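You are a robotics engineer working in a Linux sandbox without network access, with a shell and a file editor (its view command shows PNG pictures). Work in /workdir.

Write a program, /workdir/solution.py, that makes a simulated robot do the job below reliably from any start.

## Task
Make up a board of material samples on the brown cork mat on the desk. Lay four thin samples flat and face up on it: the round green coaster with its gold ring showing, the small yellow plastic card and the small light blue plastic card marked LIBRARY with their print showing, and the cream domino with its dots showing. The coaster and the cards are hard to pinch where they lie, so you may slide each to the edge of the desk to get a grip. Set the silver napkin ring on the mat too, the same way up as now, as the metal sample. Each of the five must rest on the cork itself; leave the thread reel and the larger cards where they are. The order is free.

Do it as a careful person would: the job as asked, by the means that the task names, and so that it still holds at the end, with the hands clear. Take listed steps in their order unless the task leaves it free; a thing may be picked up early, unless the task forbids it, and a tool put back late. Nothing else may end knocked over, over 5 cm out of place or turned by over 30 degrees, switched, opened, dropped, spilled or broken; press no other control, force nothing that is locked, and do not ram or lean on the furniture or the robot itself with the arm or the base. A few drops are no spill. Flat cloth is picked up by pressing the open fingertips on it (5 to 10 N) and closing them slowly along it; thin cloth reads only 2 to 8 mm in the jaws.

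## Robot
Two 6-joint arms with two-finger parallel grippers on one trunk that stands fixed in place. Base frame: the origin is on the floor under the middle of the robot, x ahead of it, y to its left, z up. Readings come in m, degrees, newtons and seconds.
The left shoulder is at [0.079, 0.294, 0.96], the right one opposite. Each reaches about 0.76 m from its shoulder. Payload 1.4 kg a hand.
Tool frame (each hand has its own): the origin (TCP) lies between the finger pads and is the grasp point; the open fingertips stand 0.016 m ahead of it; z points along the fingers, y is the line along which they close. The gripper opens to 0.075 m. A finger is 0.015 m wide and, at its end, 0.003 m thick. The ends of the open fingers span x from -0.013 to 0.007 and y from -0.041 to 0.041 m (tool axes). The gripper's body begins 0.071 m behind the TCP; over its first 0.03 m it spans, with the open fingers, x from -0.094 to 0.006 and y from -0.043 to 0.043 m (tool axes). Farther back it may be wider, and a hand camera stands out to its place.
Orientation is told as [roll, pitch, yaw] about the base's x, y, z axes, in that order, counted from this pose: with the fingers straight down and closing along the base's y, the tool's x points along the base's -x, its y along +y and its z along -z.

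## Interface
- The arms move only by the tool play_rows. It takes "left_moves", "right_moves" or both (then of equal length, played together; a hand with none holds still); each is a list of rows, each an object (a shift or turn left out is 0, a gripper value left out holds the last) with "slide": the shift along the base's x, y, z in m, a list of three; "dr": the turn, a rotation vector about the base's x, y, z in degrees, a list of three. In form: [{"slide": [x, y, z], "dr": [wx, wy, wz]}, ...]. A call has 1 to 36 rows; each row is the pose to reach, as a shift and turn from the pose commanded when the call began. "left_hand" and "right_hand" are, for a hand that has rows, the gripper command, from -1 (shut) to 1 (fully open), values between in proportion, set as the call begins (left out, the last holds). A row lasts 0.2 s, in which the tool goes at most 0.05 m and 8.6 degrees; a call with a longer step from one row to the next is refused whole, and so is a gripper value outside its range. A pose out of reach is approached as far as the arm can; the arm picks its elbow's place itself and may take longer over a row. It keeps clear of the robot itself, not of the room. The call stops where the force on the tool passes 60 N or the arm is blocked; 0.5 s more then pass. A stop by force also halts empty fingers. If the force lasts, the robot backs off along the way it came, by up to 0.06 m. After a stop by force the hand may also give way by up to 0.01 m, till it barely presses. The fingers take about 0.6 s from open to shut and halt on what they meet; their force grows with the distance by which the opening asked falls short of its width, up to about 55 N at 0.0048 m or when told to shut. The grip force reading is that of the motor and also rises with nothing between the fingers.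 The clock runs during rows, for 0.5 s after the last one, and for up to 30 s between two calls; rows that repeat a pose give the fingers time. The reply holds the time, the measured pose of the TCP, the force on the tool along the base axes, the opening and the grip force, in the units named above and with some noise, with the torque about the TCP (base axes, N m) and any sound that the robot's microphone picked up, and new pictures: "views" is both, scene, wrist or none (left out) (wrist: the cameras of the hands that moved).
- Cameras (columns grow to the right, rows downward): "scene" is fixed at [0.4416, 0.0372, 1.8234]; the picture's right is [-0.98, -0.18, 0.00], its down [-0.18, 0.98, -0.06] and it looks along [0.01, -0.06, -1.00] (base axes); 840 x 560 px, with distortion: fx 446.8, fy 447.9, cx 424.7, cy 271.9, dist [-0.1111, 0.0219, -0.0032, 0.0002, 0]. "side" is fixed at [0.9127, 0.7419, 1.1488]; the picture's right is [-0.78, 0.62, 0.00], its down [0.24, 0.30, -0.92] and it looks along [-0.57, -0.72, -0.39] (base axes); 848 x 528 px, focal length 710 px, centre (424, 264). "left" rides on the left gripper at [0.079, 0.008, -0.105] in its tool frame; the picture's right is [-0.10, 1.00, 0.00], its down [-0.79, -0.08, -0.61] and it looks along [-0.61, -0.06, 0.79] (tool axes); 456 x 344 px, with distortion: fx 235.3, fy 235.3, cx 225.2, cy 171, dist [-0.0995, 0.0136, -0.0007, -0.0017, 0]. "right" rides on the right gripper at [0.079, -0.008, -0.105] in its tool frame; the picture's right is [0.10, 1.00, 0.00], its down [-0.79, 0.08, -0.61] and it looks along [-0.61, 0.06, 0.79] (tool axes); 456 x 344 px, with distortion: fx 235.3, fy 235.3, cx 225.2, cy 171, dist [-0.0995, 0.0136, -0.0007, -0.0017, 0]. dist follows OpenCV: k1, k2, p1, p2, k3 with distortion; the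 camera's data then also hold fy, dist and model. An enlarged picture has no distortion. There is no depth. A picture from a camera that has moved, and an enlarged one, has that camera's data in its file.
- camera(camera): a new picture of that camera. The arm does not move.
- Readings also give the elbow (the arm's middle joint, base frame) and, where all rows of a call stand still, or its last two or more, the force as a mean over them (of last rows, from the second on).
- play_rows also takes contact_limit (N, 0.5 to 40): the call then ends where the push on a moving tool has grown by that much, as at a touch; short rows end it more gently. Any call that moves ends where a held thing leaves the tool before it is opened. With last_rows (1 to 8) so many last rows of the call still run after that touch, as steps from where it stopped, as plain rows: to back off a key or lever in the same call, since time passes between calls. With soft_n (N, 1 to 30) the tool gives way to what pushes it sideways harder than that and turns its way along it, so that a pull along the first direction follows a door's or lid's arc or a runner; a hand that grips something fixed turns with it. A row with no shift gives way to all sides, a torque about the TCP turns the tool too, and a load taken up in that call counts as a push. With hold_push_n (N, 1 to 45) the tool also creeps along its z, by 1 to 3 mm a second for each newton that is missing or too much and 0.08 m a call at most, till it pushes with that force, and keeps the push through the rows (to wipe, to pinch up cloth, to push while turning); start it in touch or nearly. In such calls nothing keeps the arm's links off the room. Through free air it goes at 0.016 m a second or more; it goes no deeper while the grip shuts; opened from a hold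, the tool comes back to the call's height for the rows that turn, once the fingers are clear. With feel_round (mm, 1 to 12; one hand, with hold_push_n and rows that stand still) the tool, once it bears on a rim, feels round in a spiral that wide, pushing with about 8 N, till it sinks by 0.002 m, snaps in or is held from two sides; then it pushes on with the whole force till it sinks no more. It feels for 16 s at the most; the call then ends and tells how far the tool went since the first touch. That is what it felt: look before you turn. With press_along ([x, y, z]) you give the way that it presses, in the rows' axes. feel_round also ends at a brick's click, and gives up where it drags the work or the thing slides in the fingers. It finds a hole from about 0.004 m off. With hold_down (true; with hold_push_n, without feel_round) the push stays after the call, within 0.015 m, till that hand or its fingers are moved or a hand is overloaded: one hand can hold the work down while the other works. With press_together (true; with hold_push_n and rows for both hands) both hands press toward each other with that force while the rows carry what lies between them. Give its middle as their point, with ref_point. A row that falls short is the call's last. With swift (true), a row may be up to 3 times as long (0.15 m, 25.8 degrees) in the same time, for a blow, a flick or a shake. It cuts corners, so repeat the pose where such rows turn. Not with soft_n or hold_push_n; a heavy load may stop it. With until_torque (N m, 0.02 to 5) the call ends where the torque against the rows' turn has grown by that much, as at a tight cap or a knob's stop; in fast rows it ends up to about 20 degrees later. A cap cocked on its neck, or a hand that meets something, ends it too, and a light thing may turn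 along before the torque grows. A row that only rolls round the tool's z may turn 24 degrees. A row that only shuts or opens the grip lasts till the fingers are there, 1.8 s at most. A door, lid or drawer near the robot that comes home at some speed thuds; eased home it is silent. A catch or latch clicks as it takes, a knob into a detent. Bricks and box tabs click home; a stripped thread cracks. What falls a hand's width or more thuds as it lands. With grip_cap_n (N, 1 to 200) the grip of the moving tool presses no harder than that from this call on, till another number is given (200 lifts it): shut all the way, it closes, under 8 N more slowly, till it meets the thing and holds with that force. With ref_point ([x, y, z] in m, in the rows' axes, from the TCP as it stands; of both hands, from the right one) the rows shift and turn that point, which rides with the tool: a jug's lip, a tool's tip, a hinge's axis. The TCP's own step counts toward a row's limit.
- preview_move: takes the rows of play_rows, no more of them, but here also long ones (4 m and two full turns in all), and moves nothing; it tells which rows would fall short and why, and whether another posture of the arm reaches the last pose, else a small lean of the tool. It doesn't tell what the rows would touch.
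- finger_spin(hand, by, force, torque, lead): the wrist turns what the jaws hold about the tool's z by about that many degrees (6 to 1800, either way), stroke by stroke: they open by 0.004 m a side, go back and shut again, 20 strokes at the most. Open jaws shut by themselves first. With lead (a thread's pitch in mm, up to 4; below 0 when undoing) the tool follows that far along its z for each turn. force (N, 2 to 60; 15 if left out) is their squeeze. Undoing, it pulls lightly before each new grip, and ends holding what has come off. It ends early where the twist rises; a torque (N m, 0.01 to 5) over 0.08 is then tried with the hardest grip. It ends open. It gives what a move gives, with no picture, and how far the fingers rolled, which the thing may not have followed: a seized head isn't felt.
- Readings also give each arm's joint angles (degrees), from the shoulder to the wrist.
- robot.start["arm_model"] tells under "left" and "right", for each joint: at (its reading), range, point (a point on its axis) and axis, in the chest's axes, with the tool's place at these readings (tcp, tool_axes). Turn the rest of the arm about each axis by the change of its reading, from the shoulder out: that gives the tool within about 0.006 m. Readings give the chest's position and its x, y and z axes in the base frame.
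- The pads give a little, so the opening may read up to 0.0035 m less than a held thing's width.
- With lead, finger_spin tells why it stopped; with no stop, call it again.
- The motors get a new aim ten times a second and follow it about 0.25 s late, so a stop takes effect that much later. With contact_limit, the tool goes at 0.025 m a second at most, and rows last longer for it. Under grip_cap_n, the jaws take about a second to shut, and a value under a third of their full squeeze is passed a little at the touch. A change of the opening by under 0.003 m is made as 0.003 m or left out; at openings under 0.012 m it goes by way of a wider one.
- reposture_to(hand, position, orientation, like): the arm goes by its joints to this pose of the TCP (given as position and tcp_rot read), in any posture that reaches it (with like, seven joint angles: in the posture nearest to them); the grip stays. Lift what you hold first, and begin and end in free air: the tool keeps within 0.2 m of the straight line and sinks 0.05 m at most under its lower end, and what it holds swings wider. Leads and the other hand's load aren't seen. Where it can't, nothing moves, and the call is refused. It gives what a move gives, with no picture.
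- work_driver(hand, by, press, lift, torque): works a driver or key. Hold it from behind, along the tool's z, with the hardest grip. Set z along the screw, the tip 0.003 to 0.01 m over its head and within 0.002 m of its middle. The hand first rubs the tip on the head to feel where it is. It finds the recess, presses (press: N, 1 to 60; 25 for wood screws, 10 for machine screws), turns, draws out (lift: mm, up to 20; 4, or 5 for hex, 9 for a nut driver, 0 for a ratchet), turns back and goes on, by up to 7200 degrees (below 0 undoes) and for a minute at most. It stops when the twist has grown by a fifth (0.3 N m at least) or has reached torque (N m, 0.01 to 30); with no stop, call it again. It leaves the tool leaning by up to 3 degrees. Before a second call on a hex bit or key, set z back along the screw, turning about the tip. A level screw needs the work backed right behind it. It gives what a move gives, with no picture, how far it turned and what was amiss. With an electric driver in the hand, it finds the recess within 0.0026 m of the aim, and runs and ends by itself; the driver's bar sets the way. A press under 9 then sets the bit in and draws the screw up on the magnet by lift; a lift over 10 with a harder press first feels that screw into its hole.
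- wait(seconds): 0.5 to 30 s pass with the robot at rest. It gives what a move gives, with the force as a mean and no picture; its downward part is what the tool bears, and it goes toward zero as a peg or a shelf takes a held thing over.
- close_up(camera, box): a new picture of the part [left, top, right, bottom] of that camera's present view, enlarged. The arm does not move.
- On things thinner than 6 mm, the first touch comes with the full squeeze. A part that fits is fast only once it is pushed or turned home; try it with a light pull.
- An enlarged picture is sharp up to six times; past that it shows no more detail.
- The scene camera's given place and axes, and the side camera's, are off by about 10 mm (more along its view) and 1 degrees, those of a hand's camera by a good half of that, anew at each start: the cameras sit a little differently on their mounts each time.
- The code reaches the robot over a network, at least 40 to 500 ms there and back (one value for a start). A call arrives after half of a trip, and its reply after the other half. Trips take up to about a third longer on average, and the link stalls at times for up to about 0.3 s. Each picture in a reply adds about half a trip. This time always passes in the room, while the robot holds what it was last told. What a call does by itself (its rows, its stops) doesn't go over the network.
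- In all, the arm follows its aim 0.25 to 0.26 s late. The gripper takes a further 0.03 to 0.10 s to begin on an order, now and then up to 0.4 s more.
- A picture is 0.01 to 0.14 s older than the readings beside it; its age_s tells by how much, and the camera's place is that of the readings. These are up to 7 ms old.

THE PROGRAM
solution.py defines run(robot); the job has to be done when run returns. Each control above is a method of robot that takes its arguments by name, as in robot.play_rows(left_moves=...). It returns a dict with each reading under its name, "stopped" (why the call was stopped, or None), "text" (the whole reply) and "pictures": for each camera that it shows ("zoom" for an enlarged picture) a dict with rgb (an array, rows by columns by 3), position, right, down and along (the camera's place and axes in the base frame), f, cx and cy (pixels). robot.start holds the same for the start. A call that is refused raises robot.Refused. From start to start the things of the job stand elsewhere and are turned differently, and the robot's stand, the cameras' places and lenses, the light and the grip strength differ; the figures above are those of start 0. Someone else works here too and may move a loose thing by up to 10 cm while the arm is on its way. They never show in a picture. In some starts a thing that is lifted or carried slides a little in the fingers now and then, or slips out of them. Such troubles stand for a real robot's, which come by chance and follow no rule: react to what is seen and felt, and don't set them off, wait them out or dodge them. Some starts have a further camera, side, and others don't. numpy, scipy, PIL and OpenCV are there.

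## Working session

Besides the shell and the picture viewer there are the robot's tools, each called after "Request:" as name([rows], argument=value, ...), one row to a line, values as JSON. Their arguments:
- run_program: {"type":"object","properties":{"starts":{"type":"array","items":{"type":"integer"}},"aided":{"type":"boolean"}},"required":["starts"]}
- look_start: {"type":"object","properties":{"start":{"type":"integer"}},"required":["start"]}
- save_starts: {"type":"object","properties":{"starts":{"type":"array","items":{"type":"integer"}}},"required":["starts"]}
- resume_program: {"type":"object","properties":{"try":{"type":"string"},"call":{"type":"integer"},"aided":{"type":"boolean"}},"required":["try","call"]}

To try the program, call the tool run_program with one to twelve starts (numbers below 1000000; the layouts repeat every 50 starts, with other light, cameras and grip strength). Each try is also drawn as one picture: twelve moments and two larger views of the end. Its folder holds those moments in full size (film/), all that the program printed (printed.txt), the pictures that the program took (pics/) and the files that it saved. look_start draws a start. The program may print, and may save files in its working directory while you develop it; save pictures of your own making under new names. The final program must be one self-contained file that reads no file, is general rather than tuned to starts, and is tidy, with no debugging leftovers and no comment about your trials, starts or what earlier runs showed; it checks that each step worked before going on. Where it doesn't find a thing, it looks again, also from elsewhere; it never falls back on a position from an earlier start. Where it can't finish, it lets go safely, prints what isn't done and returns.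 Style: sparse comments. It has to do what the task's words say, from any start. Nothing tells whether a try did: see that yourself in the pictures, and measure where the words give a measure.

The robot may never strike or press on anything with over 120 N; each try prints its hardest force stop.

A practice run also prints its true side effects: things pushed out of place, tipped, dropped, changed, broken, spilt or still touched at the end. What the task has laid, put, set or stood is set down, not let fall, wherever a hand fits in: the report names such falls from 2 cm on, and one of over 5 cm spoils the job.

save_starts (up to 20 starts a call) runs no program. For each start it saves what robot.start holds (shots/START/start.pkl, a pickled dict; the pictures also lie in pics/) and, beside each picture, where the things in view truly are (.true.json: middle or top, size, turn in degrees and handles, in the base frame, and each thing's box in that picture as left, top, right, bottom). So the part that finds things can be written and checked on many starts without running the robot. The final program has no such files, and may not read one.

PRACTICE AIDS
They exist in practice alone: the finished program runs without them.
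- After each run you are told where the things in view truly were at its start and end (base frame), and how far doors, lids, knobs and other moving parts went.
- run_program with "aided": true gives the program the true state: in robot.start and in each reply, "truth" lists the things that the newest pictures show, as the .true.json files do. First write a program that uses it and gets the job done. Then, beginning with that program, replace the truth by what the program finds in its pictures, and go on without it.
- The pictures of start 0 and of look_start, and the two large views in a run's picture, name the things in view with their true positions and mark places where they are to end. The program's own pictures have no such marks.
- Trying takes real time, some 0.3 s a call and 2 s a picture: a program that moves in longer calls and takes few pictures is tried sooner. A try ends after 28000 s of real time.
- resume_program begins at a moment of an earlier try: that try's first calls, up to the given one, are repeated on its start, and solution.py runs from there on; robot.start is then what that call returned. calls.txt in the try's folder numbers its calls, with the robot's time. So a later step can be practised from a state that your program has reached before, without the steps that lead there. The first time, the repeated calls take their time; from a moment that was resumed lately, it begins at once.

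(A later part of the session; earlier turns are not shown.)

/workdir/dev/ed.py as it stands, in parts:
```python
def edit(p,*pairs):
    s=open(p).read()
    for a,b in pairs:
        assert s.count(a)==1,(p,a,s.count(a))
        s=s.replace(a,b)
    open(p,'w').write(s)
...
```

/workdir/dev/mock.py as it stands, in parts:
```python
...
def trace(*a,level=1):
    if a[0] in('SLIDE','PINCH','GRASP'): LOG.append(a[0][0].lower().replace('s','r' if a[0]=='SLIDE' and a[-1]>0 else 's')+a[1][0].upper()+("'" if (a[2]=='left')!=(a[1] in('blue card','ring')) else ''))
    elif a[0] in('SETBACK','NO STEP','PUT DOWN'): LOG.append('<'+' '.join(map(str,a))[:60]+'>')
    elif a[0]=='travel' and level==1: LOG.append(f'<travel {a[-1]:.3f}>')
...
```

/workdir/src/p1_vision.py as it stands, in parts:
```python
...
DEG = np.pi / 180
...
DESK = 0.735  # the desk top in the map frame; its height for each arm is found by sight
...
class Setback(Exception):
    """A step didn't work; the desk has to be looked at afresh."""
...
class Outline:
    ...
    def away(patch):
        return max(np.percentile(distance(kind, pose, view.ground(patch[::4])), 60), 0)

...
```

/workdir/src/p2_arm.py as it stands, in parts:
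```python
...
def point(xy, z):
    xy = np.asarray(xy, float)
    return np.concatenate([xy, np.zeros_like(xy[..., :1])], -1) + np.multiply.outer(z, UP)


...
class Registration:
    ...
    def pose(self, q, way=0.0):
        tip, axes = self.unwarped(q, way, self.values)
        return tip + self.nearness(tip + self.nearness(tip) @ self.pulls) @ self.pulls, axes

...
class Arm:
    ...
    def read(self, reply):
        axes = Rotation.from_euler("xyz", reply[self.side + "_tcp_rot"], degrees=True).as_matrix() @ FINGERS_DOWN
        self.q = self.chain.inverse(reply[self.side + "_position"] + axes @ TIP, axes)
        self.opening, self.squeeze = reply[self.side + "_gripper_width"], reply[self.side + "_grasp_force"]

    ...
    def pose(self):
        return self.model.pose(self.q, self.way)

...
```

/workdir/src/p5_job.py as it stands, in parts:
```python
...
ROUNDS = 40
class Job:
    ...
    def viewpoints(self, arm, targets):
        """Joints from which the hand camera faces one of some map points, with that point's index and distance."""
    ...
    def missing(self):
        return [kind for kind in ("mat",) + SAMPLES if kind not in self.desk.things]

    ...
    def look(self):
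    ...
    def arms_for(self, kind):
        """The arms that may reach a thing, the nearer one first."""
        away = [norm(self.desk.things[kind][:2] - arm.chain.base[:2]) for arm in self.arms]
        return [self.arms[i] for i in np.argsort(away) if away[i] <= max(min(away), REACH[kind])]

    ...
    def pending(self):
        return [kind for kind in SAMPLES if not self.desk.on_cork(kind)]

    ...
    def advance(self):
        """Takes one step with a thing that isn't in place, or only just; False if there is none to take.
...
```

```bash
cd /workdir && cat src/p5_job.py; cat dev/s.sh; ls runs | tail -30
```

```text
# ---------------------------------------------------------------- the job

PRESS = 5.0  # newtons on a thing that is slid
RAKE = 3.0  # newtons on the desk behind it
PACE = {"coaster": 0.02, "yellow card": 0.006, "blue card": 0.006, "domino": 0.02}  # of a slide, metres a row
ROUNDS = 40


class Job:
    def __init__(self, robot):
        self.robot, self.desk = robot, Desk(robot)
        self.arms = [Arm(robot, "left"), Arm(robot, "right")]
        self.tries, self.slides, self.doubted, self.latest = Counter(), Counter(), {}, None

    # Getting about

    def travel(self, arm, goal, opening):
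        """Swings the empty hand to goal joints, arching over what is in the way."""
        def path_at(arch, s):
            return arm.q + np.outer(s, goal - arm.q) - np.outer(np.sin(np.pi * s), [0, arch, 0, 0, 0, 0])

        def shortfall(arch):
            s = np.linspace(0, 1, 31)
            tips, axes = arm.model.pose(path_at(arch, s))
            widest = max(opening, arm.opening)
            fingers = tips[:, None] + hand_points(widest)[0] @ axes.swapaxes(1, 2)
            room = np.minimum(self.desk.room(tips, axes, widest), self.desk.room_to_desk(fingers).min(1))
            wanted = np.minimum(0.035, np.minimum(room[0] + 0.1 * s, room[-1] + 0.1 * (1 - s)) - 0.004)
            return max((wanted - room).max(), -arm.chain.slack(path_at(arch, s)).min(), 0)

        arch = 0 if self.desk.clutter is None else min(np.arange(0, 25, 3) * DEG, key=shortfall)
        trace("travel", arm.side, goal / DEG, "arch", arch / DEG, self.desk.clutter is not None and shortfall(arch), level=1 if self.desk.clutter is not None and shortfall(arch) > 0.003 else 2)  #D
        arm.play(arm.eased(partial(path_at, arch), 0.04), opening)

    def park(self, arm):
        tip, axes = arm.pose
        if tip[2] < DESK + 0.045:
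            if abs(axes[2, 1]) > 0.7 and self.desk.depth(tip) < 0.005 and arm.opening > 0.01:
                arm.line(tip - (0.045 + self.desk.depth(tip)) * forward(axes), axes, opening=0.05)
            arm.line(*approach(*arm.pose), step=0.025)
        if abs(arm.q - arm.rest).max() > 4 * DEG:
            self.travel(arm, arm.rest, OPEN)

    def hover(self, arm, kind, tip, axes, opening):
        self.travel(arm, arm.model.joints(tip, axes), opening)
        return self.confirm(self.desk.sight(arm, self.cleared(kind)), kind)

    # Looking

    def cleared(self, kind):
        """Whether the scene camera has shown a thing unmoved since a hand camera cast doubt on its place."""
        return kind in self.doubted and moved_by(kind, self.desk.things[kind], self.doubted[kind]) < 0.002

    def confirm(self, view, kind):
        """A thing's pose as a hand camera shows it; stops the step if the thing seems to have moved."""
        pose, seen = self.desk.things[kind], self.desk.follow(view, kind)
        if self.desk.agrees(kind, seen) or self.cleared(kind):
            return seen if seen is not None and moved_by(kind, pose, seen) < 0.02 else pose
        self.doubted[kind] = pose
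        raise Setback(f"the {kind} isn't where it was")

    def viewpoints(self, arm, targets):
        """Joints from which the hand camera faces one of some map points, with that point's index and distance."""
        yaw, pitch, roll, away, target = combinations(np.arange(-75, 76, 15) * DEG, np.arange(25, 91, 13) * DEG,
                                                      np.arange(-90, 91, 45) * DEG, [0.27, 0.34, 0.42], range(len(targets)))
        axes = attitude(yaw, pitch, roll)
        gaze = axes @ arm.model.mount[1] @ [0, -0.35, 0.94]
        tips = point(np.array(targets)[target, :2], DESK) - away[:, None] * gaze - axes @ arm.model.mount[0]
        qs = arm.model.joints(tips, axes)
        usable = (arm.chain.slack(qs) > 8 * DEG) & (tips[:, 2] > DESK + 0.125) & (gaze[:, 2] < -0.6)
        usable &= (tips[:, 1] * arm.outward > -0.12) & (tips[:, 0] > 0.33) & (qs[:, 1] > -115 * DEG)
        return qs[usable], target[usable], away[usable]

    def register(self, arm):
        """Shows the hand camera the mat and the flat things from many postures."""
        desk = self.desk
        marks = {kind: desk.things[kind] for kind in OUTLINED if kind in desk.things}
        qs, target, away = self.viewpoints(arm, [pose for kind, pose in marks.items()
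                                                 if kind == "mat" or self.arms_for(kind)[0] is arm])
        arm.model.forget()
        visited = [(away - abs(qs[:, 4:]).sum(1) - 10 * target).argmax()]
        while len(arm.model.fixes) < 8:
            if len(visited) > 16:
                raise Setback(f"the {arm.side} arm couldn't be registered to the desk")
            self.travel(arm, qs[visited[-1]], OPEN)
            arm.mounted = arm.mounted or arm.find_mount()
            desk.sight(arm, sure=True)
            novelty = norm((qs[:, None] - qs[visited]) * [2, 1, 1, 1, 1, 0.7]).min(1)
            visited.append((novelty - 10 * target * (len(arm.model.fixes) < 3)).argmax())
        self.travel(arm, arm.rest, 0)
        arm.idle_squeeze = arm.squeeze
        desk.survey()
        trace("registered", arm.model.values[:3] * 1000, arm.model.values[3:23] / DEG, arm.model.values[23:] * 1000, abs(arm.model.nearness(arm.model.knots) @ arm.model.pulls).max(), arm.idle_squeeze)  #D
        if any(moved_by(kind, pose, desk.things.get(kind, pose)) > 0.003 for kind, pose in marks.items()):
            raise Setback("things moved while the arm was registered")
        arm.registered = True

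    def missing(self):
        return [kind for kind in ("mat",) + SAMPLES if kind not in self.desk.things]

    def search(self, arm):
        """Looks for the missing things with a hand camera."""
        desk = self.desk
        for y, depth in itertools.product(np.array([0.02, 0.24, 0.46]) * arm.outward, (0.08, 0.22)):
            target = np.array([(desk.offset + depth - desk.inward[1] * y) / desk.inward[0], y])
            qs, _, away = self.viewpoints(arm, [target])
            if self.missing() and len(qs):
                steepness = -(arm.model.pose(qs)[1] @ arm.model.mount[1] @ [0, -0.35, 0.94])[:, 2]
                self.travel(arm, qs[(steepness - away - 0.1 * abs(qs[:, 5])).argmax()], 0)
                desk.locate(from_above([desk.sight(arm)]), self.missing())
                trace("search", self.missing())  #D
        self.park(arm)

    def look(self):
        for arm in self.arms:
            self.park(arm)
        self.desk.survey()
        if self.missing():
            self.desk.survey(0.42)
        for arm in self.arms:
            if not arm.registered and "mat" in self.desk.things:
                self.register(arm)
        for arm in self.arms:
            if arm.registered and self.missing() and self.tries["search"] < 4:
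                self.search(arm)
        self.tries["search"] += bool(self.missing())

    # Handling

    def bear_down(self, arm, tip, axes, force):
        arm.reach(tip + 0.008 * UP, axes, within=0.003)
        arm.line(tip, axes, step=0.004)
        arm.play([arm.model.joints(tip, axes)] * 5, push=-force * UP)
        trace("pressed", (arm.pose[0] - tip) * 1000)  #D

    def slide(self, arm, stops, hold, anchor=None):
        """Draws a thing through stops, with the fingertips on it or behind it; the other hand may hold the mat."""
        desk, kind, raking = self.desk, hold.kind, hold.opening > 0
        z = (DESK if raking else max(map(desk.height_at, stops)) + SIZE[kind][2]) + 0.004 * np.cos(hold.pitch)
        force, pace = (RAKE, 0.01) if raking else (PRESS, PACE[kind])
        aim, axes = hold.at(stops[0], z)
        lead = aim[:2] - stops[0][:2]
        at = aim - raking * RUN_UP * (stops[1] - stops[0]) / norm(stops[1] - stops[0])
        trace("SLIDE", kind, arm.side, np.array(stops)[:, :2].ravel(), np.array([stops[0][2] + hold.turn, hold.pitch, hold.roll]) / DEG, hold.score, hold.opening)  #D
        if anchor:
            self.hover(self.other(arm), "mat", *approach(*anchor), 0)
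            self.bear_down(self.other(arm), *anchor, 1.5 * PRESS)
        self.hover(arm, kind, *approach(at, axes), hold.opening)
        self.bear_down(arm, at, axes, force)
        peek(aim)  #D
        if kind in FLAT:
            self.confirm(arm.view(z), kind)
        self.slides[kind] += 1
        now, slip = stops[0], 0
        for start, goal in zip(stops, stops[1:]):
            for _ in range(10):
                way, length = plan_stroke(desk, start, now, goal)
                if slip > 0.012 or length < 0.002:
                    break
                aim = aim + way * length
                arm.line(aim, axes, pace, (at, axes), push=force * (0.3 * way - UP))
                at, reckoned = aim, np.r_[arm.pose[0][:2] - lead, now[2]]
                seen = None
                if kind in FLAT:
                    seen = follow_outlined(arm.view(z), kind, reckoned, desk.height_at(goal), desk.depth)
                now = reckoned if seen is None else seen
                slip = norm(now[:2] - reckoned[:2])
                trace("slid", (arm.pose[0] - aim) * 1000, "now", (now - goal)[:2] * 1000, (now - goal)[2] / DEG, "slip", slip * 1000 if seen is not None else None)  #D
        peek(aim)  #D
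        arm.line(arm.pose[0] + 0.015 * UP, arm.pose[1], step=0.008)

    def pinch(self, arm, hold):
        """Takes an overhanging thing by its faces and tips it up about its far side."""
        rise = hold.bite * np.tan(hold.pitch)
        tip, axes = hold.at(self.desk.things[hold.kind], DESK + (hold.width - rise) / 2)
        behind = tip - min(hold.bite + 0.018, 0.05) * forward(axes)
        snug = rise * np.cos(hold.pitch) + hold.width
        trace("PINCH", hold.kind, arm.side, "depth", self.desk.depth(self.desk.things[hold.kind]), "bite", hold.bite, hold.pitch / DEG, hold.score, arm.model.joints(tip, axes) / DEG)  #D
        self.hover(arm, hold.kind, behind + 0.08 * UP, axes, OPEN)
        arm.reach(behind, axes, within=0.003, opening=snug + 0.026, step=0.02)
        arm.reach(tip, axes)
        peek(tip)  #D
        lifted = point(tip[:2], DESK + hold.width / 2 + hold.ahead * np.sin(hold.pitch))
        with suppress(Slipped):  # the closing jaws touch the thing off and on
            arm.grip(max(snug + 0.005, 0.013))
        with suppress(Slipped):
            arm.play(arm.straight(arm.pose, (lifted, axes))(np.array([0.6, 0.9, 1, 1, 1])), opening=0)
        peek(tip)  #D
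        trace("pinched", arm.opening, arm.squeeze, (arm.pose[0] - lifted) * 1000)  #D
        arm.line(lifted + point(0.02 * self.desk.inward, 0.009), axes)

    def grasp(self, arm, hold):
        """Takes the domino or the ring by its sides."""
        kind = hold.kind
        tip, axes = hold.touching(self.desk.things[kind], self.desk.foot(kind))
        trace("GRASP", kind, arm.side, hold.width, hold.pitch / DEG, hold.score, arm.model.joints(tip, axes) / DEG)  #D
        opening = self.desk.spread(tip, axes, hold)
        seen = self.hover(arm, kind, *approach(tip, axes, 0.07), opening)
        tip[:2] += (seen - self.desk.things[kind])[:2] * (1 if self.cleared(kind) else 0.5)
        arm.reach(tip + (SIZE[kind][2] + 0.004) * UP, axes)
        self.confirm(arm.view(), kind)
        arm.line(tip, axes, step=0.006, push=-1.2 * (kind == "domino") * UP)
        trace("lowered", (arm.pose[0] - tip) * 1000)  #D
        arm.grip(0)
        peek(tip)  #D
        trace("grasped", arm.opening, arm.squeeze, (arm.pose[0] - tip) * 1000)  #D
        if not -0.006 < arm.opening - hold.width < 0.003:
            arm.grip(opening)
            raise Setback(f"the {kind} wasn't caught squarely")
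        arm.line(tip + 0.014 * UP, axes)

    def shift_in_hand(self, view, arm, hold):
        """A pinched thing's pose against where the hold has it, or None if the view doesn't show it there."""
        tip, axes = arm.pose
        level_tip, level_axes = hold.at(np.zeros(3), DESK + hold.width / 2, 0.0)
        levelling = level_axes @ axes.T
        view.origin, view.axes = level_tip + levelling @ (view.origin - tip), levelling @ view.axes
        seen = follow_outlined(view, hold.kind, np.zeros(3), DESK)
        return None if seen is None else seen * [1, 1, hold.kind not in ROUND]

    def carries(self, arm, hold):
        """Whether the thing is in the fingers; a card hardly parts them, so it is looked for unless plainly felt."""
        if arm.opening > hold.width + 0.005:
            return False
        if hold.width > 0.003:
            return arm.opening > 0.002
        if arm.squeeze > 1.2 * arm.idle_squeeze:
            return True
        seen = self.shift_in_hand(self.desk.enlarged(arm.pose[0][:2], 0.15), arm, hold)
        trace("carries?", arm.squeeze, arm.idle_squeeze, seen)  #D
        if seen is None:
            return arm.squeeze > 1.08 * arm.idle_squeeze
        return norm(seen[:2]) < 0.012 or arm.squeeze > 1.12 * arm.idle_squeeze

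    def recheck(self, arm, hold):
        """Looks at the held thing and the mat; True if either has shifted enough to plan afresh."""
        desk = self.desk
        view = desk.enlarged(desk.things["mat"][:2], 0.2)
        shifted = not desk.agrees("mat", desk.follow(view, "mat"))
        if shifted:
            known = dict(desk.things)
            desk.survey()
            desk.things = {kind: desk.things.get(kind, pose) for kind, pose in known.items()}
            shifted = moved_by("mat", known["mat"], desk.things["mat"]) > 0.003
        desk.sight(arm)
        seen = self.shift_in_hand(view, arm, hold) if hold.kind in FLAT else None
        if seen is not None:
            hold.offset, hold.turn = turned(hold.offset - seen[:2], -seen[2]), hold.turn - seen[2]
            shifted |= moved_by(hold.kind, np.zeros(3), seen) > 0.005
        return shifted

    def carry(self, arm, hold, pose):
        tip, axes = hold.touching(pose, self.desk.height_at(pose))
        arm.play(plan_carry(self.desk, arm, hold, tip + 0.013 * UP, axes))

    def set_down(self, arm, hold, pose, pitch):
        """Lowers the held thing till it touches; a pinched one then slides off the steepened under finger."""
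        level = self.desk.height_at(pose)
        tip, axes = hold.touching(pose, level)
        trace("SET", hold.kind, pose, pitch / DEG, arm.model.joints(tip, axes) / DEG)  #D
        arm.reach(tip + 0.008 * UP, axes, within=0.0025)
        arm.line(tip - 0.001 * UP, axes, step=0.004, push=-1.0 * (hold.kind not in FLAT) * UP)
        peek(tip)  #D
        if hold.kind in FLAT:
            arm.grip(hold.width + 0.012)
            arm.line(*hold.releasing(pose, level, pitch), opening=LOOSE, step=0.025)
            trace("  lowered", (arm.pose[0] - hold.releasing(pose, level, pitch)[0]) * 1000)  #D
            peek(tip)  #D
            arm.line(*hold.releasing(pose, level, pitch, withdrawn=True), step=0.006)
            peek(tip)  #D
        else:
            arm.grip(hold.width + 0.003)
            tip = arm.pose[0]
            arm.line(tip + 0.005 * UP, axes)
            arm.line(tip + 0.035 * UP, axes, opening=self.desk.spread(tip, axes, hold))

    def deliver(self, arm, hold, place):
        """Picks a thing up and puts it on the mat; if that fails, it is put down nearby."""
        desk, kind = self.desk, hold.kind
        try:
            (self.pinch if kind in FLAT else self.grasp)(arm, hold)
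            del desk.things[kind]
            self.slides[kind] = 0
            for _ in range(4):
                if place is None or not self.carries(arm, hold):
                    break
                with suppress(Slipped):
                    self.carry(arm, hold, place[0])
                    if not self.recheck(arm, hold) and self.carries(arm, hold):
                        return self.set_down(arm, hold, *place[:2])
                    place = plan_place(desk, arm, hold, place[0][2], self.later(kind))
            raise Setback(f"the {kind} didn't get to the mat")
        except (Setback, self.robot.Refused):
            if self.carries(arm, hold):
                desk.things.pop(kind, None)
                pose = plan_put_back(desk, arm, hold)
                trace("PUT DOWN", pose)  #D
                with suppress(Setback):
                    self.carry(arm, hold, pose)
                self.set_down(arm, hold, pose, 45 * DEG)
            raise

    # Choosing

    def arms_for(self, kind):
        """The arms that may reach a thing, the nearer one first."""
        away = [norm(self.desk.things[kind][:2] - arm.chain.base[:2]) for arm in self.arms]
        return [self.arms[i] for i in np.argsort(away) if away[i] <= max(min(away), REACH[kind])]

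    def other(self, arm):
        return self.arms[arm is self.arms[0]]

    def pending(self):
        return [kind for kind in SAMPLES if not self.desk.on_cork(kind)]

    def later(self, kind):
        """The other things that still need a place, each with the arm that is likely to bring it."""
        return {other: self.arms_for(other)[0] if other in self.desk.things else self.arms[0]
                for other in self.pending() if other != kind}

    def next_step(self, arm, kind, least):
        """What an arm can do to bring a thing nearer its place, as a function; None if nothing."""
        desk, pose = self.desk, self.desk.things[kind]
        astride = kind != "ring" and gaps(kind, pose, "mat", desk.things["mat"]) < -0.015
        slide = astride and plan_nudge(desk, arm, kind)
        if not slide and desk.on_cork(kind):
            return None
        if not slide and (kind not in FLAT or desk.depth(pose) < inset(desk, kind) + 0.002 + 0.002 * self.slides[kind]):
            delivery = plan_delivery(desk, arm, kind, self.later(kind))
            if delivery:
                return partial(self.deliver, arm, *delivery)
        if not slide and kind in FLAT:
            ways = (plan_press, plan_rake) if self.slides[kind] % 3 == 2 else (plan_rake, plan_press)
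            slide = plan_slide_to_edge(desk, arm, kind, ways, least)
        if not slide and kind == "domino":
            slide = plan_fetch(desk, arm, kind)
        if not slide or gaps(kind, pose, "mat", desk.things["mat"]) > -0.002:
            return slide and partial(self.slide, arm, *slide)
        anchor = plan_anchor(desk, self.other(arm), slide[0])
        return anchor and partial(self.slide, arm, *slide, anchor)

    def advance(self):
        """Takes one step with a thing that isn't in place, or only just; False if there is none to take.

        Flat things go first, and of those the ones with a good way to the edge.
        """
        desk = self.desk
        wanting = self.pending() or [kind for kind in FLAT if not desk.on_cork(kind, 0.001) and not self.slides[kind]]
        seen = [kind for kind in wanting if {kind, "mat"} <= desk.things.keys()]
        choices = [(kind, self.arms_for(kind)[0], 0.0) for kind in seen if kind in FLAT]
        choices += [(kind, arm, -np.inf) for kind in seen for arm in self.arms_for(kind)]
        choices.sort(key=lambda choice: (self.tries[choice[0]] // 5, choice[0] != self.latest))
        for kind, arm, least in choices:
            step = self.next_step(arm, kind, least)
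            if step:
                self.tries[kind] += 1
                self.latest = kind
                step()
                return True
            trace("NO STEP", kind, arm.side, least)  #D
        return False

    def work(self):
        idle = 0
        for turn in range(ROUNDS + 1):
            try:
                self.look()
                idle = 0 if turn < ROUNDS and self.advance() else idle + 1
                if idle >= (3 if self.pending() else 1):
                    break
            except (Setback, self.robot.Refused) as setback:
                trace("SETBACK", setback)  #D
                print(f"Looking again: {setback}.")
        for kind in self.pending():
            print(f"Not done: the {kind} " + ("isn't in place on the mat." if kind in self.desk.things else "wasn't found."))


def run(robot):
    Job(robot).work()
#!/bin/bash
python3 dev/sum.py $1 | sed -E "s/ the ([a-z ]+) isn't where it was/?\1/g; s/the [a-z]+ arm stopped short: out of reach/OOR/g; s/<[0-9]+ search[^>]*>/s/g; s/[^0-9<]*commanded pose is now the measured one/ STOP/g" | cut -c1-700
019_start60
019_start61
019_start62
019_start63
019_start64
019_start65
020_start36
020_start61
020_start66
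020_start67
020_start68
020_start69
020_start71
020_start72
020_start73
020_start74
020_start77
020_start82
021_start75
021_start76
021_start78
021_start79
021_start80
021_start81
021_start83
021_start84
021_start85
021_start86
021_start87
021_start88
```

```bash
cd /workdir && cp -r src /tmp/src_021b && python3 - <<'EOF'
exec(open('dev/ed.py').read())
edit('src/p5_job.py',
('''        self.tries, self.slides, self.doubted, self.latest = Counter(), Counter(), {}, None
''','''        self.tries, self.slides, self.doubted = Counter(), Counter(), {}
        self.latest, self.idle = None, 0
'''),
('''        tips = point(np.array(targets)[target, :2], DESK) - away[:, None] * gaze - axes @ arm.model.mount[0]
''','''        tips = point(np.reshape(targets, (-1, 2))[target], DESK) - away[:, None] * gaze - axes @ arm.model.mount[0]
'''),
('''np.arange(-90, 91, 45) * DEG, [0.27, 0.34, 0.42], range(len(targets)))''',
 '''np.arange(-90, 91, 45) * DEG, [0.27, 0.34, 0.42],
                                                      np.arange(len(targets)))'''),
('''        qs, target, away = self.viewpoints(arm, [pose for kind, pose in marks.items()
                                                 if kind == "mat" or self.arms_for(kind)[0] is arm])
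''','''        qs, target, away = self.viewpoints(arm, [pose[:2] for kind, pose in marks.items()
                                                 if kind == "mat" or "mat" not in marks or self.arms_for(kind)[0] is arm])
        if not len(qs):
            raise Setback(f"there is nothing to register the {arm.side} arm by")
'''),
('''            if not arm.registered and "mat" in self.desk.things:
''','''            if not arm.registered:
'''),
('''            if arm.registered and self.missing() and self.tries["search"] < 4:
''','''            if self.missing() and self.tries["search"] < 4:
'''),
('''        """Takes one step with a thing that isn't in place, or only just; False if there is none to take.
''','''        """Takes one step with a thing that isn't in place, or only just, if there is one to take.
'''),
('''                self.latest = kind
                step()
                return True
            trace("NO STEP", kind, arm.side, least)  #D
        return False
''','''                self.latest, self.idle = kind, 0
                return step()
            trace("NO STEP", kind, arm.side, least)  #D
'''),
('''        idle = 0
        for turn in range(ROUNDS + 1):
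            try:
                self.look()
                idle = 0 if turn < ROUNDS and self.advance() else idle + 1
                if idle >= (3 if self.pending() else 1):
                    break
            except (Setback, self.robot.Refused) as setback:
                trace("SETBACK", setback)  #D
                print(f"Looking again: {setback}.")
''','''        for turn in range(ROUNDS + 1):
            if self.idle == PATIENCE:
                break
            self.idle += 1
            try:
                self.look()
                if turn < ROUNDS:
                    self.advance()
                if self.idle and not self.pending():
                    break
            except (Setback, self.robot.Refused) as setback:
                trace("SETBACK", setback)  #D
                print(f"Looking again: {setback}.")
'''),
('''ROUNDS = 40
''','''ROUNDS = 40
PATIENCE = 5  # rounds in a row without a step
'''),
)
EOF
dev/build.sh dev && python3 dev/mock.py 3 26 2>&1 | tail -20
```

```text
1905 solution.py
018_start53 [] rC pC rY pY rB pB gD gR 18s
021_start76 [] rC pC rY pY rB pB sD gD gR 19s
```

Request:
run_program(starts=[88,89,100,101,102,103,104,105,106,107,108,109])

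```text
start 88: the program ran to its end; ended at 486 s after 259 calls; force stops 0; side effects: none; picture: runs/022_start88/film.png
truly, at the start (base frame, m): coaster middle [0.56, -0.205, 0.747], turned 92.0 degrees; cork mat middle [0.602, 0.057, 0.748], turned 92.0 degrees; expired card middle [0.547, -0.416, 0.745], turned -28.0 degrees; expired card middle [0.479, 0.243, 0.745], turned -176.0 degrees; domino middle [0.656, -0.165, 0.748], turned -63.0 degrees; napkin ring middle [0.597, 0.376, 0.758], turned -30.0 degrees; thread reel middle [0.652, -0.299, 0.767], turned 178.0 degrees
truly, at the end (base frame, m): coaster middle [0.636, -0.007, 0.754], turned 131.0 degrees; cork mat middle [0.602, 0.06, 0.748], turned 92.0 degrees; expired card middle [0.576, 0.075, 0.752], turned 8.0 degrees; expired card middle [0.56, 0.145, 0.752], turned -176.0 degrees; domino middle [0.559, -0.021, 0.755], turned -82.0 degrees; napkin ring middle [0.646, 0.145, 0.765], turned -42.0 degrees
truly, parts that move: label printer power button slides from 0 (shut) to 2 (open) mm: -0 at the start, -0 to -0 on the way, -0 at the end; label printer z key slides from 0 (shut) to 2 (open) mm: -0 at the start, -0 to -0 on the way, -0 at the end; label printer clear button slides from 0 (shut) to 2 (open) mm: -0 at the start, -0 to -0 on the way, -0 at the end; label printer x key slides from 0 (shut) to 2 (open) mm: -0 at the start, -0 to -0 on the way, -0 at the end; label printer c key slides from 0 (shut) to 2 (open) mm: -0 at the start, -0 to -0 on the way, -0 at the end; label printer v key slides from 0 (shut) to 2 (open) mm: -0 at the start, -0 to -0 on the way, -0 at the end; label printer a key slides from 0 (shut) to 2 (open) mm: -0 at the start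, -0 to -0 on the way, -0 at the end; label printer s key slides from 0 (shut) to 2 (open) mm: -0 at the start, -0 to -0 on the way, -0 at the end
Looking again: the coaster isn't where it was.

start 89: the program ran to its end; ended at 511 s after 253 calls; force stops 0; side effects: none; picture: runs/022_start89/film.png
truly, at the start (base frame, m): coaster middle [0.522, -0.181, 0.733], turned 106.0 degrees; cork mat middle [0.559, 0.021, 0.733], turned 173.0 degrees; expired card middle [0.581, -0.292, 0.73], turned -178.0 degrees; expired card middle [0.563, 0.354, 0.73], turned -134.0 degrees; domino middle [0.717, -0.165, 0.734], turned 82.0 degrees; napkin ring middle [0.598, 0.236, 0.744], turned -125.0 degrees
truly, at the end (base frame, m): coaster middle [0.508, -0.003, 0.74], turned 117.0 degrees; cork mat middle [0.558, 0.022, 0.733], turned 174.0 degrees; expired card middle [0.644, 0.048, 0.737], turned -99.0 degrees; expired card middle [0.617, -0.033, 0.737], turned 166.0 degrees; domino middle [0.501, 0.085, 0.741], turned 173.0 degrees; napkin ring middle [0.565, 0.07, 0.751], turned -141.0 degrees
truly, parts that move: label printer power button slides from 0 (shut) to 2 (open) mm: -0 at the start, -0 to -0 on the way, -0 at the end; label printer clear button slides from 0 (shut) to 2 (open) mm: -0 at the start, -0 to -0 on the way, -0 at the end; label printer z key slides from 0 (shut) to 2 (open) mm: -0 at the start, -0 to -0 on the way, -0 at the end; label printer x key slides from 0 (shut) to 2 (open) mm: -0 at the start, -0 to -0 on the way, -0 at the end; label printer c key slides from 0 (shut) to 2 (open) mm: -0 at the start, -0 to -0 on the way, -0 at the end; battery tester test button slides from 0 (shut) to 2 (open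) mm: -0 at the start, -0 to -0 on the way, -0 at the end; laminator power switch turns from 0 (shut) to 20 (open) degrees: -0 at the start, -0 to -0 on the way, -0 at the end; label printer print button slides from 0 (shut) to 2 (open) mm: -0 at the start, -0 to -0 on the way, -0 at the end
Looking again: the coaster isn't where it was.

start 100: the program ran to its end; ended at 1374 s after 697 calls; force stops 0; side effects: none; picture: runs/022_start100/film.png
truly, at the start (base frame, m): coaster middle [0.555, -0.132, 0.739], turned 90.0 degrees; cork mat middle [0.533, 0.127, 0.739], turned -84.0 degrees; expired card middle [0.526, -0.356, 0.736], turned 12.0 degrees; expired card middle [0.462, 0.38, 0.736], turned 26.0 degrees; domino middle [0.706, -0.109, 0.74], turned 115.0 degrees; napkin ring middle [0.593, 0.345, 0.75], turned 139.0 degrees; thread reel middle [0.679, -0.193, 0.758], turned -176.0 degrees; label printer print button middle [0.769, -0.137, 0.768], slid to -0.0 (shut 0.0, open 0.002); label printer clear button middle [0.765, -0.067, 0.768], slid to -0.0 (shut 0.0, open 0.002); label printer m key middle [0.796, -0.112, 0.768], slid to -0.0 (shut 0.0, open 0.002); label printer n key middle [0.795, -0.092, 0.768], slid to -0.0 (shut 0.0, open 0.002); label printer power button middle [0.76, 0.013, 0.768], slid to -0.0 (shut 0.0, open 0.002)
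truly, at the end (base frame, m): coaster middle [0.58, 0.07, 0.746], turned 129.0 degrees; cork mat middle [0.533, 0.127, 0.739], turned -84.0 degrees; expired card middle [0.508, 0.125, 0.743], turned 66.0 degrees; expired card middle [0.553, 0.206, 0.743], turned 20.0 degrees; domino middle [0.706, -0.108, 0.74], turned 115.0 degrees; napkin ring middle [0.485, 0.035, 0.757], turned 139.0 degrees
truly, parts that move: label printer print button slides from 0 (shut) to 2 (open) mm: -0 at the start, -0 to -0 on the way, -0 at the end; label printer clear button slides from 0 (shut) to 2 (open) mm: -0 at the start, -0 to -0 on the way, -0 at the end; label printer m key slides from 0 (shut) to 2 (open) mm: -0 at the start, -0 to -0 on the way, -0 at the end; label printer n key slides from 0 (shut) to 2 (open) mm: -0 at the start, -0 to -0 on the way, -0 at the end; label printer power button slides from 0 (shut) to 2 (open) mm: -0 at the start, -0 to -0 on the way, -0 at the end; label printer x key slides from 0 (shut) to 2 (open) mm: -0 at the start, -0 to -0 on the way, -0 at the end; label printer z key slides from 0 (shut) to 2 (open) mm: -0 at the start, -0 to -0 on the way, -0 at the end; label printer c key slides from 0 (shut) to 2 (open) mm: -0 at the start, -0 to -0 on the way, -0 at the end
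Not done: the domino isn't in place on the mat.

start 101: the program ran to its end; ended at 442 s after 256 calls; force stops 0; side effects: none; picture: runs/022_start101/film.png
truly, at the start (base frame, m): coaster middle [0.513, -0.153, 0.731], turned 146.0 degrees; cork mat middle [0.542, 0.214, 0.731], turned 15.0 degrees; expired card middle [0.465, -0.301, 0.728], turned -91.0 degrees; expired card middle [0.474, 0.425, 0.728], turned 75.0 degrees; domino middle [0.65, -0.103, 0.732], turned -70.0 degrees; napkin ring middle [0.65, 0.441, 0.742], turned 151.0 degrees; thread reel middle [0.627, -0.273, 0.75], turned 178.0 degrees; recipe card middle [0.712, -0.387, 0.728], turned -89.0 degrees; lesson bill middle [0.714, -0.577, 0.728], turned -98.0 degrees; rechargeable battery middle [0.727, 0.313, 0.752], turned -92.0 degrees
truly, at the end (base frame, m): coaster middle [0.482, 0.236, 0.738], turned -137.0 degrees; cork mat middle [0.542, 0.215, 0.731], turned 15.0 degrees; expired card middle [0.579, 0.181, 0.735], turned -77.0 degrees; expired card middle [0.588, 0.273, 0.735], turned 22.0 degrees; domino middle [0.475, 0.15, 0.739], turned -31.0 degrees; napkin ring middle [0.639, 0.187, 0.749], turned 146.0 degrees
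truly, parts that move: label printer power button slides from 0 (shut) to 2 (open) mm: -0 at the start, -0 to -0 on the way, -0 at the end; battery tester test button slides from 0 (shut) to 2 (open) mm: -0 at the start, -0 to -0 on the way, -0 at the end; label printer z key slides from 0 (shut) to 2 (open) mm: -0 at the start, -0 to -0 on the way, -0 at the end; label printer clear button slides from 0 (shut) to 2 (open) mm: -0 at the start, -0 to -0 on the way, -0 at the end; label printer x key slides from 0 (shut) to 2 (open) mm: -0 at the start, -0 to -0 on the way, -0 at the end; label printer c key slides from 0 (shut) to 2 (open) mm: -0 at the start, -0 to -0 on the way, -0 at the end; label printer v key slides from 0 (shut) to 2 (open) mm: -0 at the start, -0 to -0 on the way, -0 at the end; label printer a key slides from 0 (shut) to 2 (open) mm: -0 at the start, -0 to -0 on the way, -0 at the end
Looking again: the yellow card isn't where it was.

start 102: the program ran to its end; ended at 511 s after 245 calls; force stops 0; side effects: none; picture: runs/022_start102/film.png
truly, at the start (base frame, m): coaster middle [0.493, -0.178, 0.735], turned 120.0 degrees; cork mat middle [0.517, 0.129, 0.736], turned -92.0 degrees; expired card middle [0.531, -0.376, 0.733], turned -180.0 degrees; expired card middle [0.496, 0.378, 0.733], turned -71.0 degrees; domino middle [0.61, -0.075, 0.736], turned -82.0 degrees; napkin ring middle [0.68, 0.293, 0.746], turned -107.0 degrees; thread reel middle [0.616, -0.27, 0.755], turned 176.0 degrees; lesson bill middle [0.693, -0.577, 0.733], turned -100.0 degrees; rechargeable battery middle [0.734, 0.312, 0.757], turned -94.0 degrees; recipe card middle [0.697, -0.387, 0.733], turned -91.0 degrees
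truly, at the end (base frame, m): coaster middle [0.54, 0.061, 0.742], turned 164.0 degrees; cork mat middle [0.518, 0.131, 0.736], turned -93.0 degrees; expired card middle [0.488, 0.215, 0.74], turned 172.0 degrees; expired card middle [0.574, 0.183, 0.74], turned -91.0 degrees; domino middle [0.455, 0.053, 0.743], turned -91.0 degrees; napkin ring middle [0.472, 0.142, 0.753], turned -110.0 degrees
truly, parts that move: label printer power button slides from 0 (shut) to 2 (open) mm: -0 at the start, -0 to -0 on the way, -0 at the end; label printer z key slides from 0 (shut) to 2 (open) mm: -0 at the start, -0 to -0 on the way, -0 at the end; label printer clear button slides from 0 (shut) to 2 (open) mm: -0 at the start, -0 to -0 on the way, -0 at the end; label printer x key slides from 0 (shut) to 2 (open) mm: -0 at the start, -0 to -0 on the way, -0 at the end; battery tester test button slides from 0 (shut) to 2 (open) mm: -0 at the start, -0 to -0 on the way, -0 at the end; label printer a key slides from 0 (shut) to 2 (open) mm: -0 at the start, -0 to -0 on the way, -0 at the end; label printer c key slides from 0 (shut) to 2 (open) mm: -0 at the start, -0 to -0 on the way, -0 at the end; label printer v key slides from 0 (shut) to 2 (open) mm: -0 at the start, -0 to -0 on the way, -0 at the end

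start 103: the program ran to its end; ended at 472 s after 246 calls; force stops 0; side effects: none; picture: runs/022_start103/film.png
truly, at the start (base frame, m): coaster middle [0.478, -0.221, 0.733], turned 108.0 degrees; cork mat middle [0.578, 0.041, 0.733], turned -98.0 degrees; expired card middle [0.495, -0.472, 0.73], turned -38.0 degrees; expired card middle [0.554, 0.296, 0.73], turned 110.0 degrees; domino middle [0.644, -0.299, 0.734], turned 160.0 degrees; napkin ring middle [0.636, 0.274, 0.744], turned 53.0 degrees; thread reel middle [0.638, -0.356, 0.752], turned 175.0 degrees; label printer clear button middle [0.742, -0.244, 0.762], slid to -0.0 (shut 0.0, open 0.002); label printer power button middle [0.749, -0.165, 0.763], slid to -0.0 (shut 0.0, open 0.002); label printer print button middle [0.736, -0.314, 0.762], slid to -0.0 (shut 0.0, open 0.002)
truly, at the end (base frame, m): coaster middle [0.606, 0.064, 0.74], turned 166.0 degrees; cork mat middle [0.578, 0.042, 0.733], turned -98.0 degrees; expired card middle [0.603, -0.046, 0.737], turned -11.0 degrees; expired card middle [0.514, -0.021, 0.737], turned 80.0 degrees; domino middle [0.518, 0.08, 0.741], turned -104.0 degrees; napkin ring middle [0.54, 0.138, 0.751], turned 48.0 degrees
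truly, parts that move: label printer clear button slides from 0 (shut) to 2 (open) mm: -0 at the start, -0 to -0 on the way, -0 at the end; label printer power button slides from 0 (shut) to 2 (open) mm: -0 at the start, -0 to -0 on the way, -0 at the end; label printer print button slides from 0 (shut) to 2 (open) mm: -0 at the start, -0 to -0 on the way, -0 at the end; label printer z key slides from 0 (shut) to 2 (open) mm: -0 at the start, -0 to -0 on the way, -0 at the end; label printer x key slides from 0 (shut) to 2 (open) mm: -0 at the start, -0 to -0 on the way, -0 at the end; label printer c key slides from 0 (shut) to 2 (open) mm: -0 at the start, -0 to -0 on the way, -0 at the end; label printer a key slides from 0 (shut) to 2 (open) mm: -0 at the start, -0 to -0 on the way, -0 at the end; label printer v key slides from 0 (shut) to 2 (open) mm: -0 at the start, -0 to -0 on the way, -0 at the end
Looking again: the coaster isn't where it was.

start 104: the program ran to its end; ended at 484 s after 257 calls; force stops 0; side effects: none; picture: runs/022_start104/film.png
truly, at the start (base frame, m): coaster middle [0.526, -0.172, 0.731], turned -173.0 degrees; cork mat middle [0.581, 0.099, 0.731], turned 95.0 degrees; expired card middle [0.477, -0.352, 0.728], turned -84.0 degrees; expired card middle [0.608, 0.334, 0.728], turned 76.0 degrees; domino middle [0.682, -0.074, 0.732], turned 61.0 degrees; napkin ring middle [0.472, 0.386, 0.742], turned 153.0 degrees
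truly, at the end (base frame, m): coaster middle [0.621, 0.039, 0.738], turned -122.0 degrees; cork mat middle [0.582, 0.099, 0.731], turned 95.0 degrees; expired card middle [0.538, 0.021, 0.735], turned -83.0 degrees; expired card middle [0.606, 0.16, 0.735], turned 59.0 degrees; domino middle [0.536, 0.099, 0.739], turned 8.0 degrees; napkin ring middle [0.523, 0.178, 0.749], turned 149.0 degrees
truly, parts that move: label printer power button slides from 0 (shut) to 2 (open) mm: -0 at the start, -0 to -0 on the way, -0 at the end; battery tester test button slides from 0 (shut) to 2 (open) mm: -0 at the start, -0 to -0 on the way, -0 at the end; laminator power switch turns from 0 (shut) to 20 (open) degrees: -0 at the start, -0 to -0 on the way, -0 at the end; label printer clear button slides from 0 (shut) to 2 (open) mm: -0 at the start, -0 to -0 on the way, -0 at the end; label printer z key slides from 0 (shut) to 2 (open) mm: -0 at the start, -0 to -0 on the way, -0 at the end; label printer x key slides from 0 (shut) to 2 (open) mm: -0 at the start, -0 to -0 on the way, -0 at the end; label printer c key slides from 0 (shut) to 2 (open) mm: -0 at the start, -0 to -0 on the way, -0 at the end; label printer v key slides from 0 (shut) to 2 (open) mm: -0 at the start, -0 to -0 on the way, -0 at the end
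Looking again: the yellow card isn't where it was.

start 105: the program ran to its end; ended at 435 s after 220 calls; force stops 0; side effects: none; picture: runs/022_start105/film.png
truly, at the start (base frame, m): coaster middle [0.467, -0.263, 0.742], turned 167.0 degrees; cork mat middle [0.566, -0.035, 0.742], turned -97.0 degrees; expired card middle [0.474, -0.377, 0.739], turned 6.0 degrees; expired card middle [0.541, 0.265, 0.739], turned -110.0 degrees; domino middle [0.622, -0.217, 0.743], turned -97.0 degrees; napkin ring middle [0.509, 0.166, 0.753], turned 21.0 degrees; thread reel middle [0.578, -0.385, 0.761], turned 173.0 degrees; rechargeable battery middle [0.72, 0.192, 0.763], turned -97.0 degrees
truly, at the end (base frame, m): coaster middle [0.554, 0.019, 0.749], turned -154.0 degrees; cork mat middle [0.567, -0.036, 0.742], turned -97.0 degrees; expired card middle [0.505, -0.093, 0.746], turned 76.0 degrees; expired card middle [0.591, -0.12, 0.746], turned 170.0 degrees; domino middle [0.622, -0.048, 0.75], turned -90.0 degrees; napkin ring middle [0.638, 0.052, 0.76], turned 17.0 degrees; thread reel middle [0.578, -0.385, 0.761], turned 173.0 degrees
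truly, parts that move: label printer power button slides from 0 (shut) to 2 (open) mm: -0 at the start, -0 to -0 on the way, -0 at the end; battery tester test button slides from 0 (shut) to 2 (open) mm: -0 at the start, -0 to -0 on the way, -0 at the end; label printer z key slides from 0 (shut) to 2 (open) mm: -0 at the start, -0 to -0 on the way, -0 at the end; label printer x key slides from 0 (shut) to 2 (open) mm: -0 at the start, -0 to -0 on the way, -0 at the end; label printer clear button slides from 0 (shut) to 2 (open) mm: -0 at the start, -0 to -0 on the way, -0 at the end; label printer c key slides from 0 (shut) to 2 (open) mm: -0 at the start, -0 to -0 on the way, -0 at the end; label printer a key slides from 0 (shut) to 2 (open) mm: -0 at the start, -0 to -0 on the way, -0 at the end; label printer v key slides from 0 (shut) to 2 (open) mm: -0 at the start, -0 to -0 on the way, -0 at the end

start 106: the program ran to its end; ended at 468 s after 266 calls; force stops 0; side effects: none; picture: runs/022_start106/film.png
truly, at the start (base frame, m): coaster middle [0.545, -0.137, 0.728], turned -178.0 degrees; cork mat middle [0.585, 0.112, 0.729], turned -60.0 degrees; expired card middle [0.627, -0.293, 0.726], turned -153.0 degrees; expired card middle [0.524, 0.37, 0.726], turned -118.0 degrees; domino middle [0.674, -0.079, 0.729], turned -159.0 degrees; napkin ring middle [0.69, 0.401, 0.739], turned 102.0 degrees
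truly, at the end (base frame, m): coaster middle [0.518, 0.152, 0.735], turned -134.0 degrees; cork mat middle [0.585, 0.112, 0.729], turned -60.0 degrees; expired card middle [0.599, 0.022, 0.733], turned -151.0 degrees; expired card middle [0.61, 0.12, 0.733], turned -130.0 degrees; domino middle [0.553, 0.065, 0.736], turned -151.0 degrees; napkin ring middle [0.593, 0.216, 0.746], turned 102.0 degrees
truly, parts that move: battery tester test button slides from 0 (shut) to 2 (open) mm: -0 at the start, -0 to -0 on the way, -0 at the end; label printer power button slides from 0 (shut) to 2 (open) mm: -0 at the start, -0 to -0 on the way, -0 at the end; label printer z key slides from 0 (shut) to 2 (open) mm: -0 at the start, -0 to -0 on the way, -0 at the end; label printer a key slides from 0 (shut) to 2 (open) mm: -0 at the start, -0 to -0 on the way, -0 at the end; laminator power switch turns from 0 (shut) to 20 (open) degrees: -0 at the start, -0 to -0 on the way, -0 at the end; label printer clear button slides from 0 (shut) to 2 (open) mm: -0 at the start, -0 to -0 on the way, -0 at the end; label printer x key slides from 0 (shut) to 2 (open) mm: -0 at the start, -0 to -0 on the way, -0 at the end; label printer c key slides from 0 (shut) to 2 (open) mm: -0 at the start, -0 to -0 on the way, -0 at the end
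Looking again: the coaster isn't where it was.
Looking again: the ring isn't where it was.

start 107: the program ran to its end; ended at 463 s after 244 calls; force stops 0; side effects: none; picture: runs/022_start107/film.png
truly, at the start (base frame, m): coaster middle [0.527, -0.173, 0.731], turned -178.0 degrees; cork mat middle [0.571, 0.004, 0.732], turned -4.0 degrees; expired card middle [0.552, -0.301, 0.729], turned 44.0 degrees; expired card middle [0.625, 0.235, 0.729], turned -166.0 degrees; domino middle [0.724, -0.204, 0.732], turned 65.0 degrees; napkin ring middle [0.588, 0.321, 0.742], turned -64.0 degrees
truly, at the end (base frame, m): coaster middle [0.633, -0.037, 0.738], turned -149.0 degrees; cork mat middle [0.571, 0.003, 0.732], turned -4.0 degrees; expired card middle [0.547, 0.044, 0.736], turned 78.0 degrees; expired card middle [0.509, -0.035, 0.736], turned 167.0 degrees; domino middle [0.484, 0.051, 0.739], turned 82.0 degrees; napkin ring middle [0.627, 0.055, 0.749], turned -87.0 degrees
truly, parts that move: label printer power button slides from 0 (shut) to 2 (open) mm: -0 at the start, -0 to -0 on the way, -0 at the end; label printer z key slides from 0 (shut) to 2 (open) mm: -0 at the start, -0 to -0 on the way, -0 at the end; label printer clear button slides from 0 (shut) to 2 (open) mm: -0 at the start, -0 to -0 on the way, -0 at the end; label printer x key slides from 0 (shut) to 2 (open) mm: -0 at the start, -0 to -0 on the way, -0 at the end; battery tester test button slides from 0 (shut) to 2 (open) mm: -0 at the start, -0 to -0 on the way, -0 at the end; label printer print button slides from 0 (shut) to 2 (open) mm: -0 at the start, -0 to -0 on the way, -0 at the end; label printer c key slides from 0 (shut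) to 2 (open) mm: -0 at the start, -0 to -0 on the way, -0 at the end; label printer v key slides from 0 (shut) to 2 (open) mm: -0 at the start, -0 to -0 on the way, -0 at the end

start 108: the program ran to its end; ended at 485 s after 228 calls; force stops 0; side effects: none; picture: runs/022_start108/film.png
truly, at the start (base frame, m): coaster middle [0.53, -0.2, 0.743], turned -52.0 degrees; cork mat middle [0.547, 0.036, 0.743], turned 90.0 degrees; expired card middle [0.521, -0.431, 0.74], turned -93.0 degrees; expired card middle [0.556, 0.264, 0.74], turned -100.0 degrees; domino middle [0.708, -0.028, 0.744], turned 104.0 degrees; napkin ring middle [0.602, 0.36, 0.754], turned 161.0 degrees
truly, at the end (base frame, m): coaster middle [0.518, -0.024, 0.75], turned -54.0 degrees; cork mat middle [0.548, 0.036, 0.743], turned 90.0 degrees; expired card middle [0.588, 0.099, 0.747], turned -84.0 degrees; expired card middle [0.509, 0.099, 0.747], turned -88.0 degrees; domino middle [0.607, -0.049, 0.751], turned 97.0 degrees; napkin ring middle [0.601, 0.019, 0.761], turned 132.0 degrees
truly, parts that move: label printer power button slides from 0 (shut) to 2 (open) mm: -0 at the start, -0 to -0 on the way, -0 at the end; label printer clear button slides from 0 (shut) to 2 (open) mm: -0 at the start, -0 to -0 on the way, -0 at the end; battery tester test button slides from 0 (shut) to 2 (open) mm: -0 at the start, -0 to -0 on the way, -0 at the end; label printer print button slides from 0 (shut) to 2 (open) mm: -0 at the start, -0 to -0 on the way, -0 at the end; label printer b key slides from 0 (shut) to 2 (open) mm: -0 at the start, -0 to -0 on the way, -0 at the end; label printer v key slides from 0 (shut) to 2 (open) mm: -0 at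 the start, -0 to -0 on the way, -0 at the end; label printer n key slides from 0 (shut) to 2 (open) mm: -0 at the start, -0 to -0 on the way, -0 at the end; label printer c key slides from 0 (shut) to 2 (open) mm: -0 at the start, -0 to -0 on the way, -0 at the end

start 109: the program ran to its end; ended at 440 s after 239 calls; force stops 0; side effects: none; picture: runs/022_start109/film.png
truly, at the start (base frame, m): coaster middle [0.485, -0.171, 0.739], turned -135.0 degrees; cork mat middle [0.55, 0.077, 0.739], turned 94.0 degrees; expired card middle [0.549, -0.315, 0.736], turned 29.0 degrees; expired card middle [0.494, 0.375, 0.736], turned 132.0 degrees; domino middle [0.67, -0.118, 0.74], turned -97.0 degrees; napkin ring middle [0.538, 0.276, 0.75], turned 157.0 degrees
truly, at the end (base frame, m): coaster middle [0.575, 0.145, 0.746], turned -64.0 degrees; cork mat middle [0.55, 0.078, 0.739], turned 94.0 degrees; expired card middle [0.595, 0.018, 0.743], turned 98.0 degrees; expired card middle [0.506, 0.001, 0.743], turned 97.0 degrees; domino middle [0.497, 0.092, 0.747], turned -83.0 degrees; napkin ring middle [0.487, 0.162, 0.757], turned 154.0 degrees
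truly, parts that move: label printer power button slides from 0 (shut) to 2 (open) mm: -0 at the start, -0 to -0 on the way, -0 at the end; label printer z key slides from 0 (shut) to 2 (open) mm: -0 at the start, -0 to -0 on the way, -0 at the end; label printer x key slides from 0 (shut) to 2 (open) mm: -0 at the start, -0 to -0 on the way, -0 at the end; label printer clear button slides from 0 (shut) to 2 (open) mm: -0 at the start, -0 to -0 on the way, -0 at the end; label printer c key slides from 0 (shut) to 2 (open) mm: -0 at the start, -0 to -0 on the way, -0 at the end; battery tester test button slides from 0 (shut) to 2 (open) mm: -0 at the start, -0 to -0 on the way, -0 at the end; label printer v key slides from 0 (shut) to 2 (open) mm: -0 at the start, -0 to -0 on the way, -0 at the end; label printer a key slides from 0 (shut) to 2 (open) mm: -0 at the start, -0 to -0 on the way, -0 at the end
Looking again: the yellow card isn't where it was.
```

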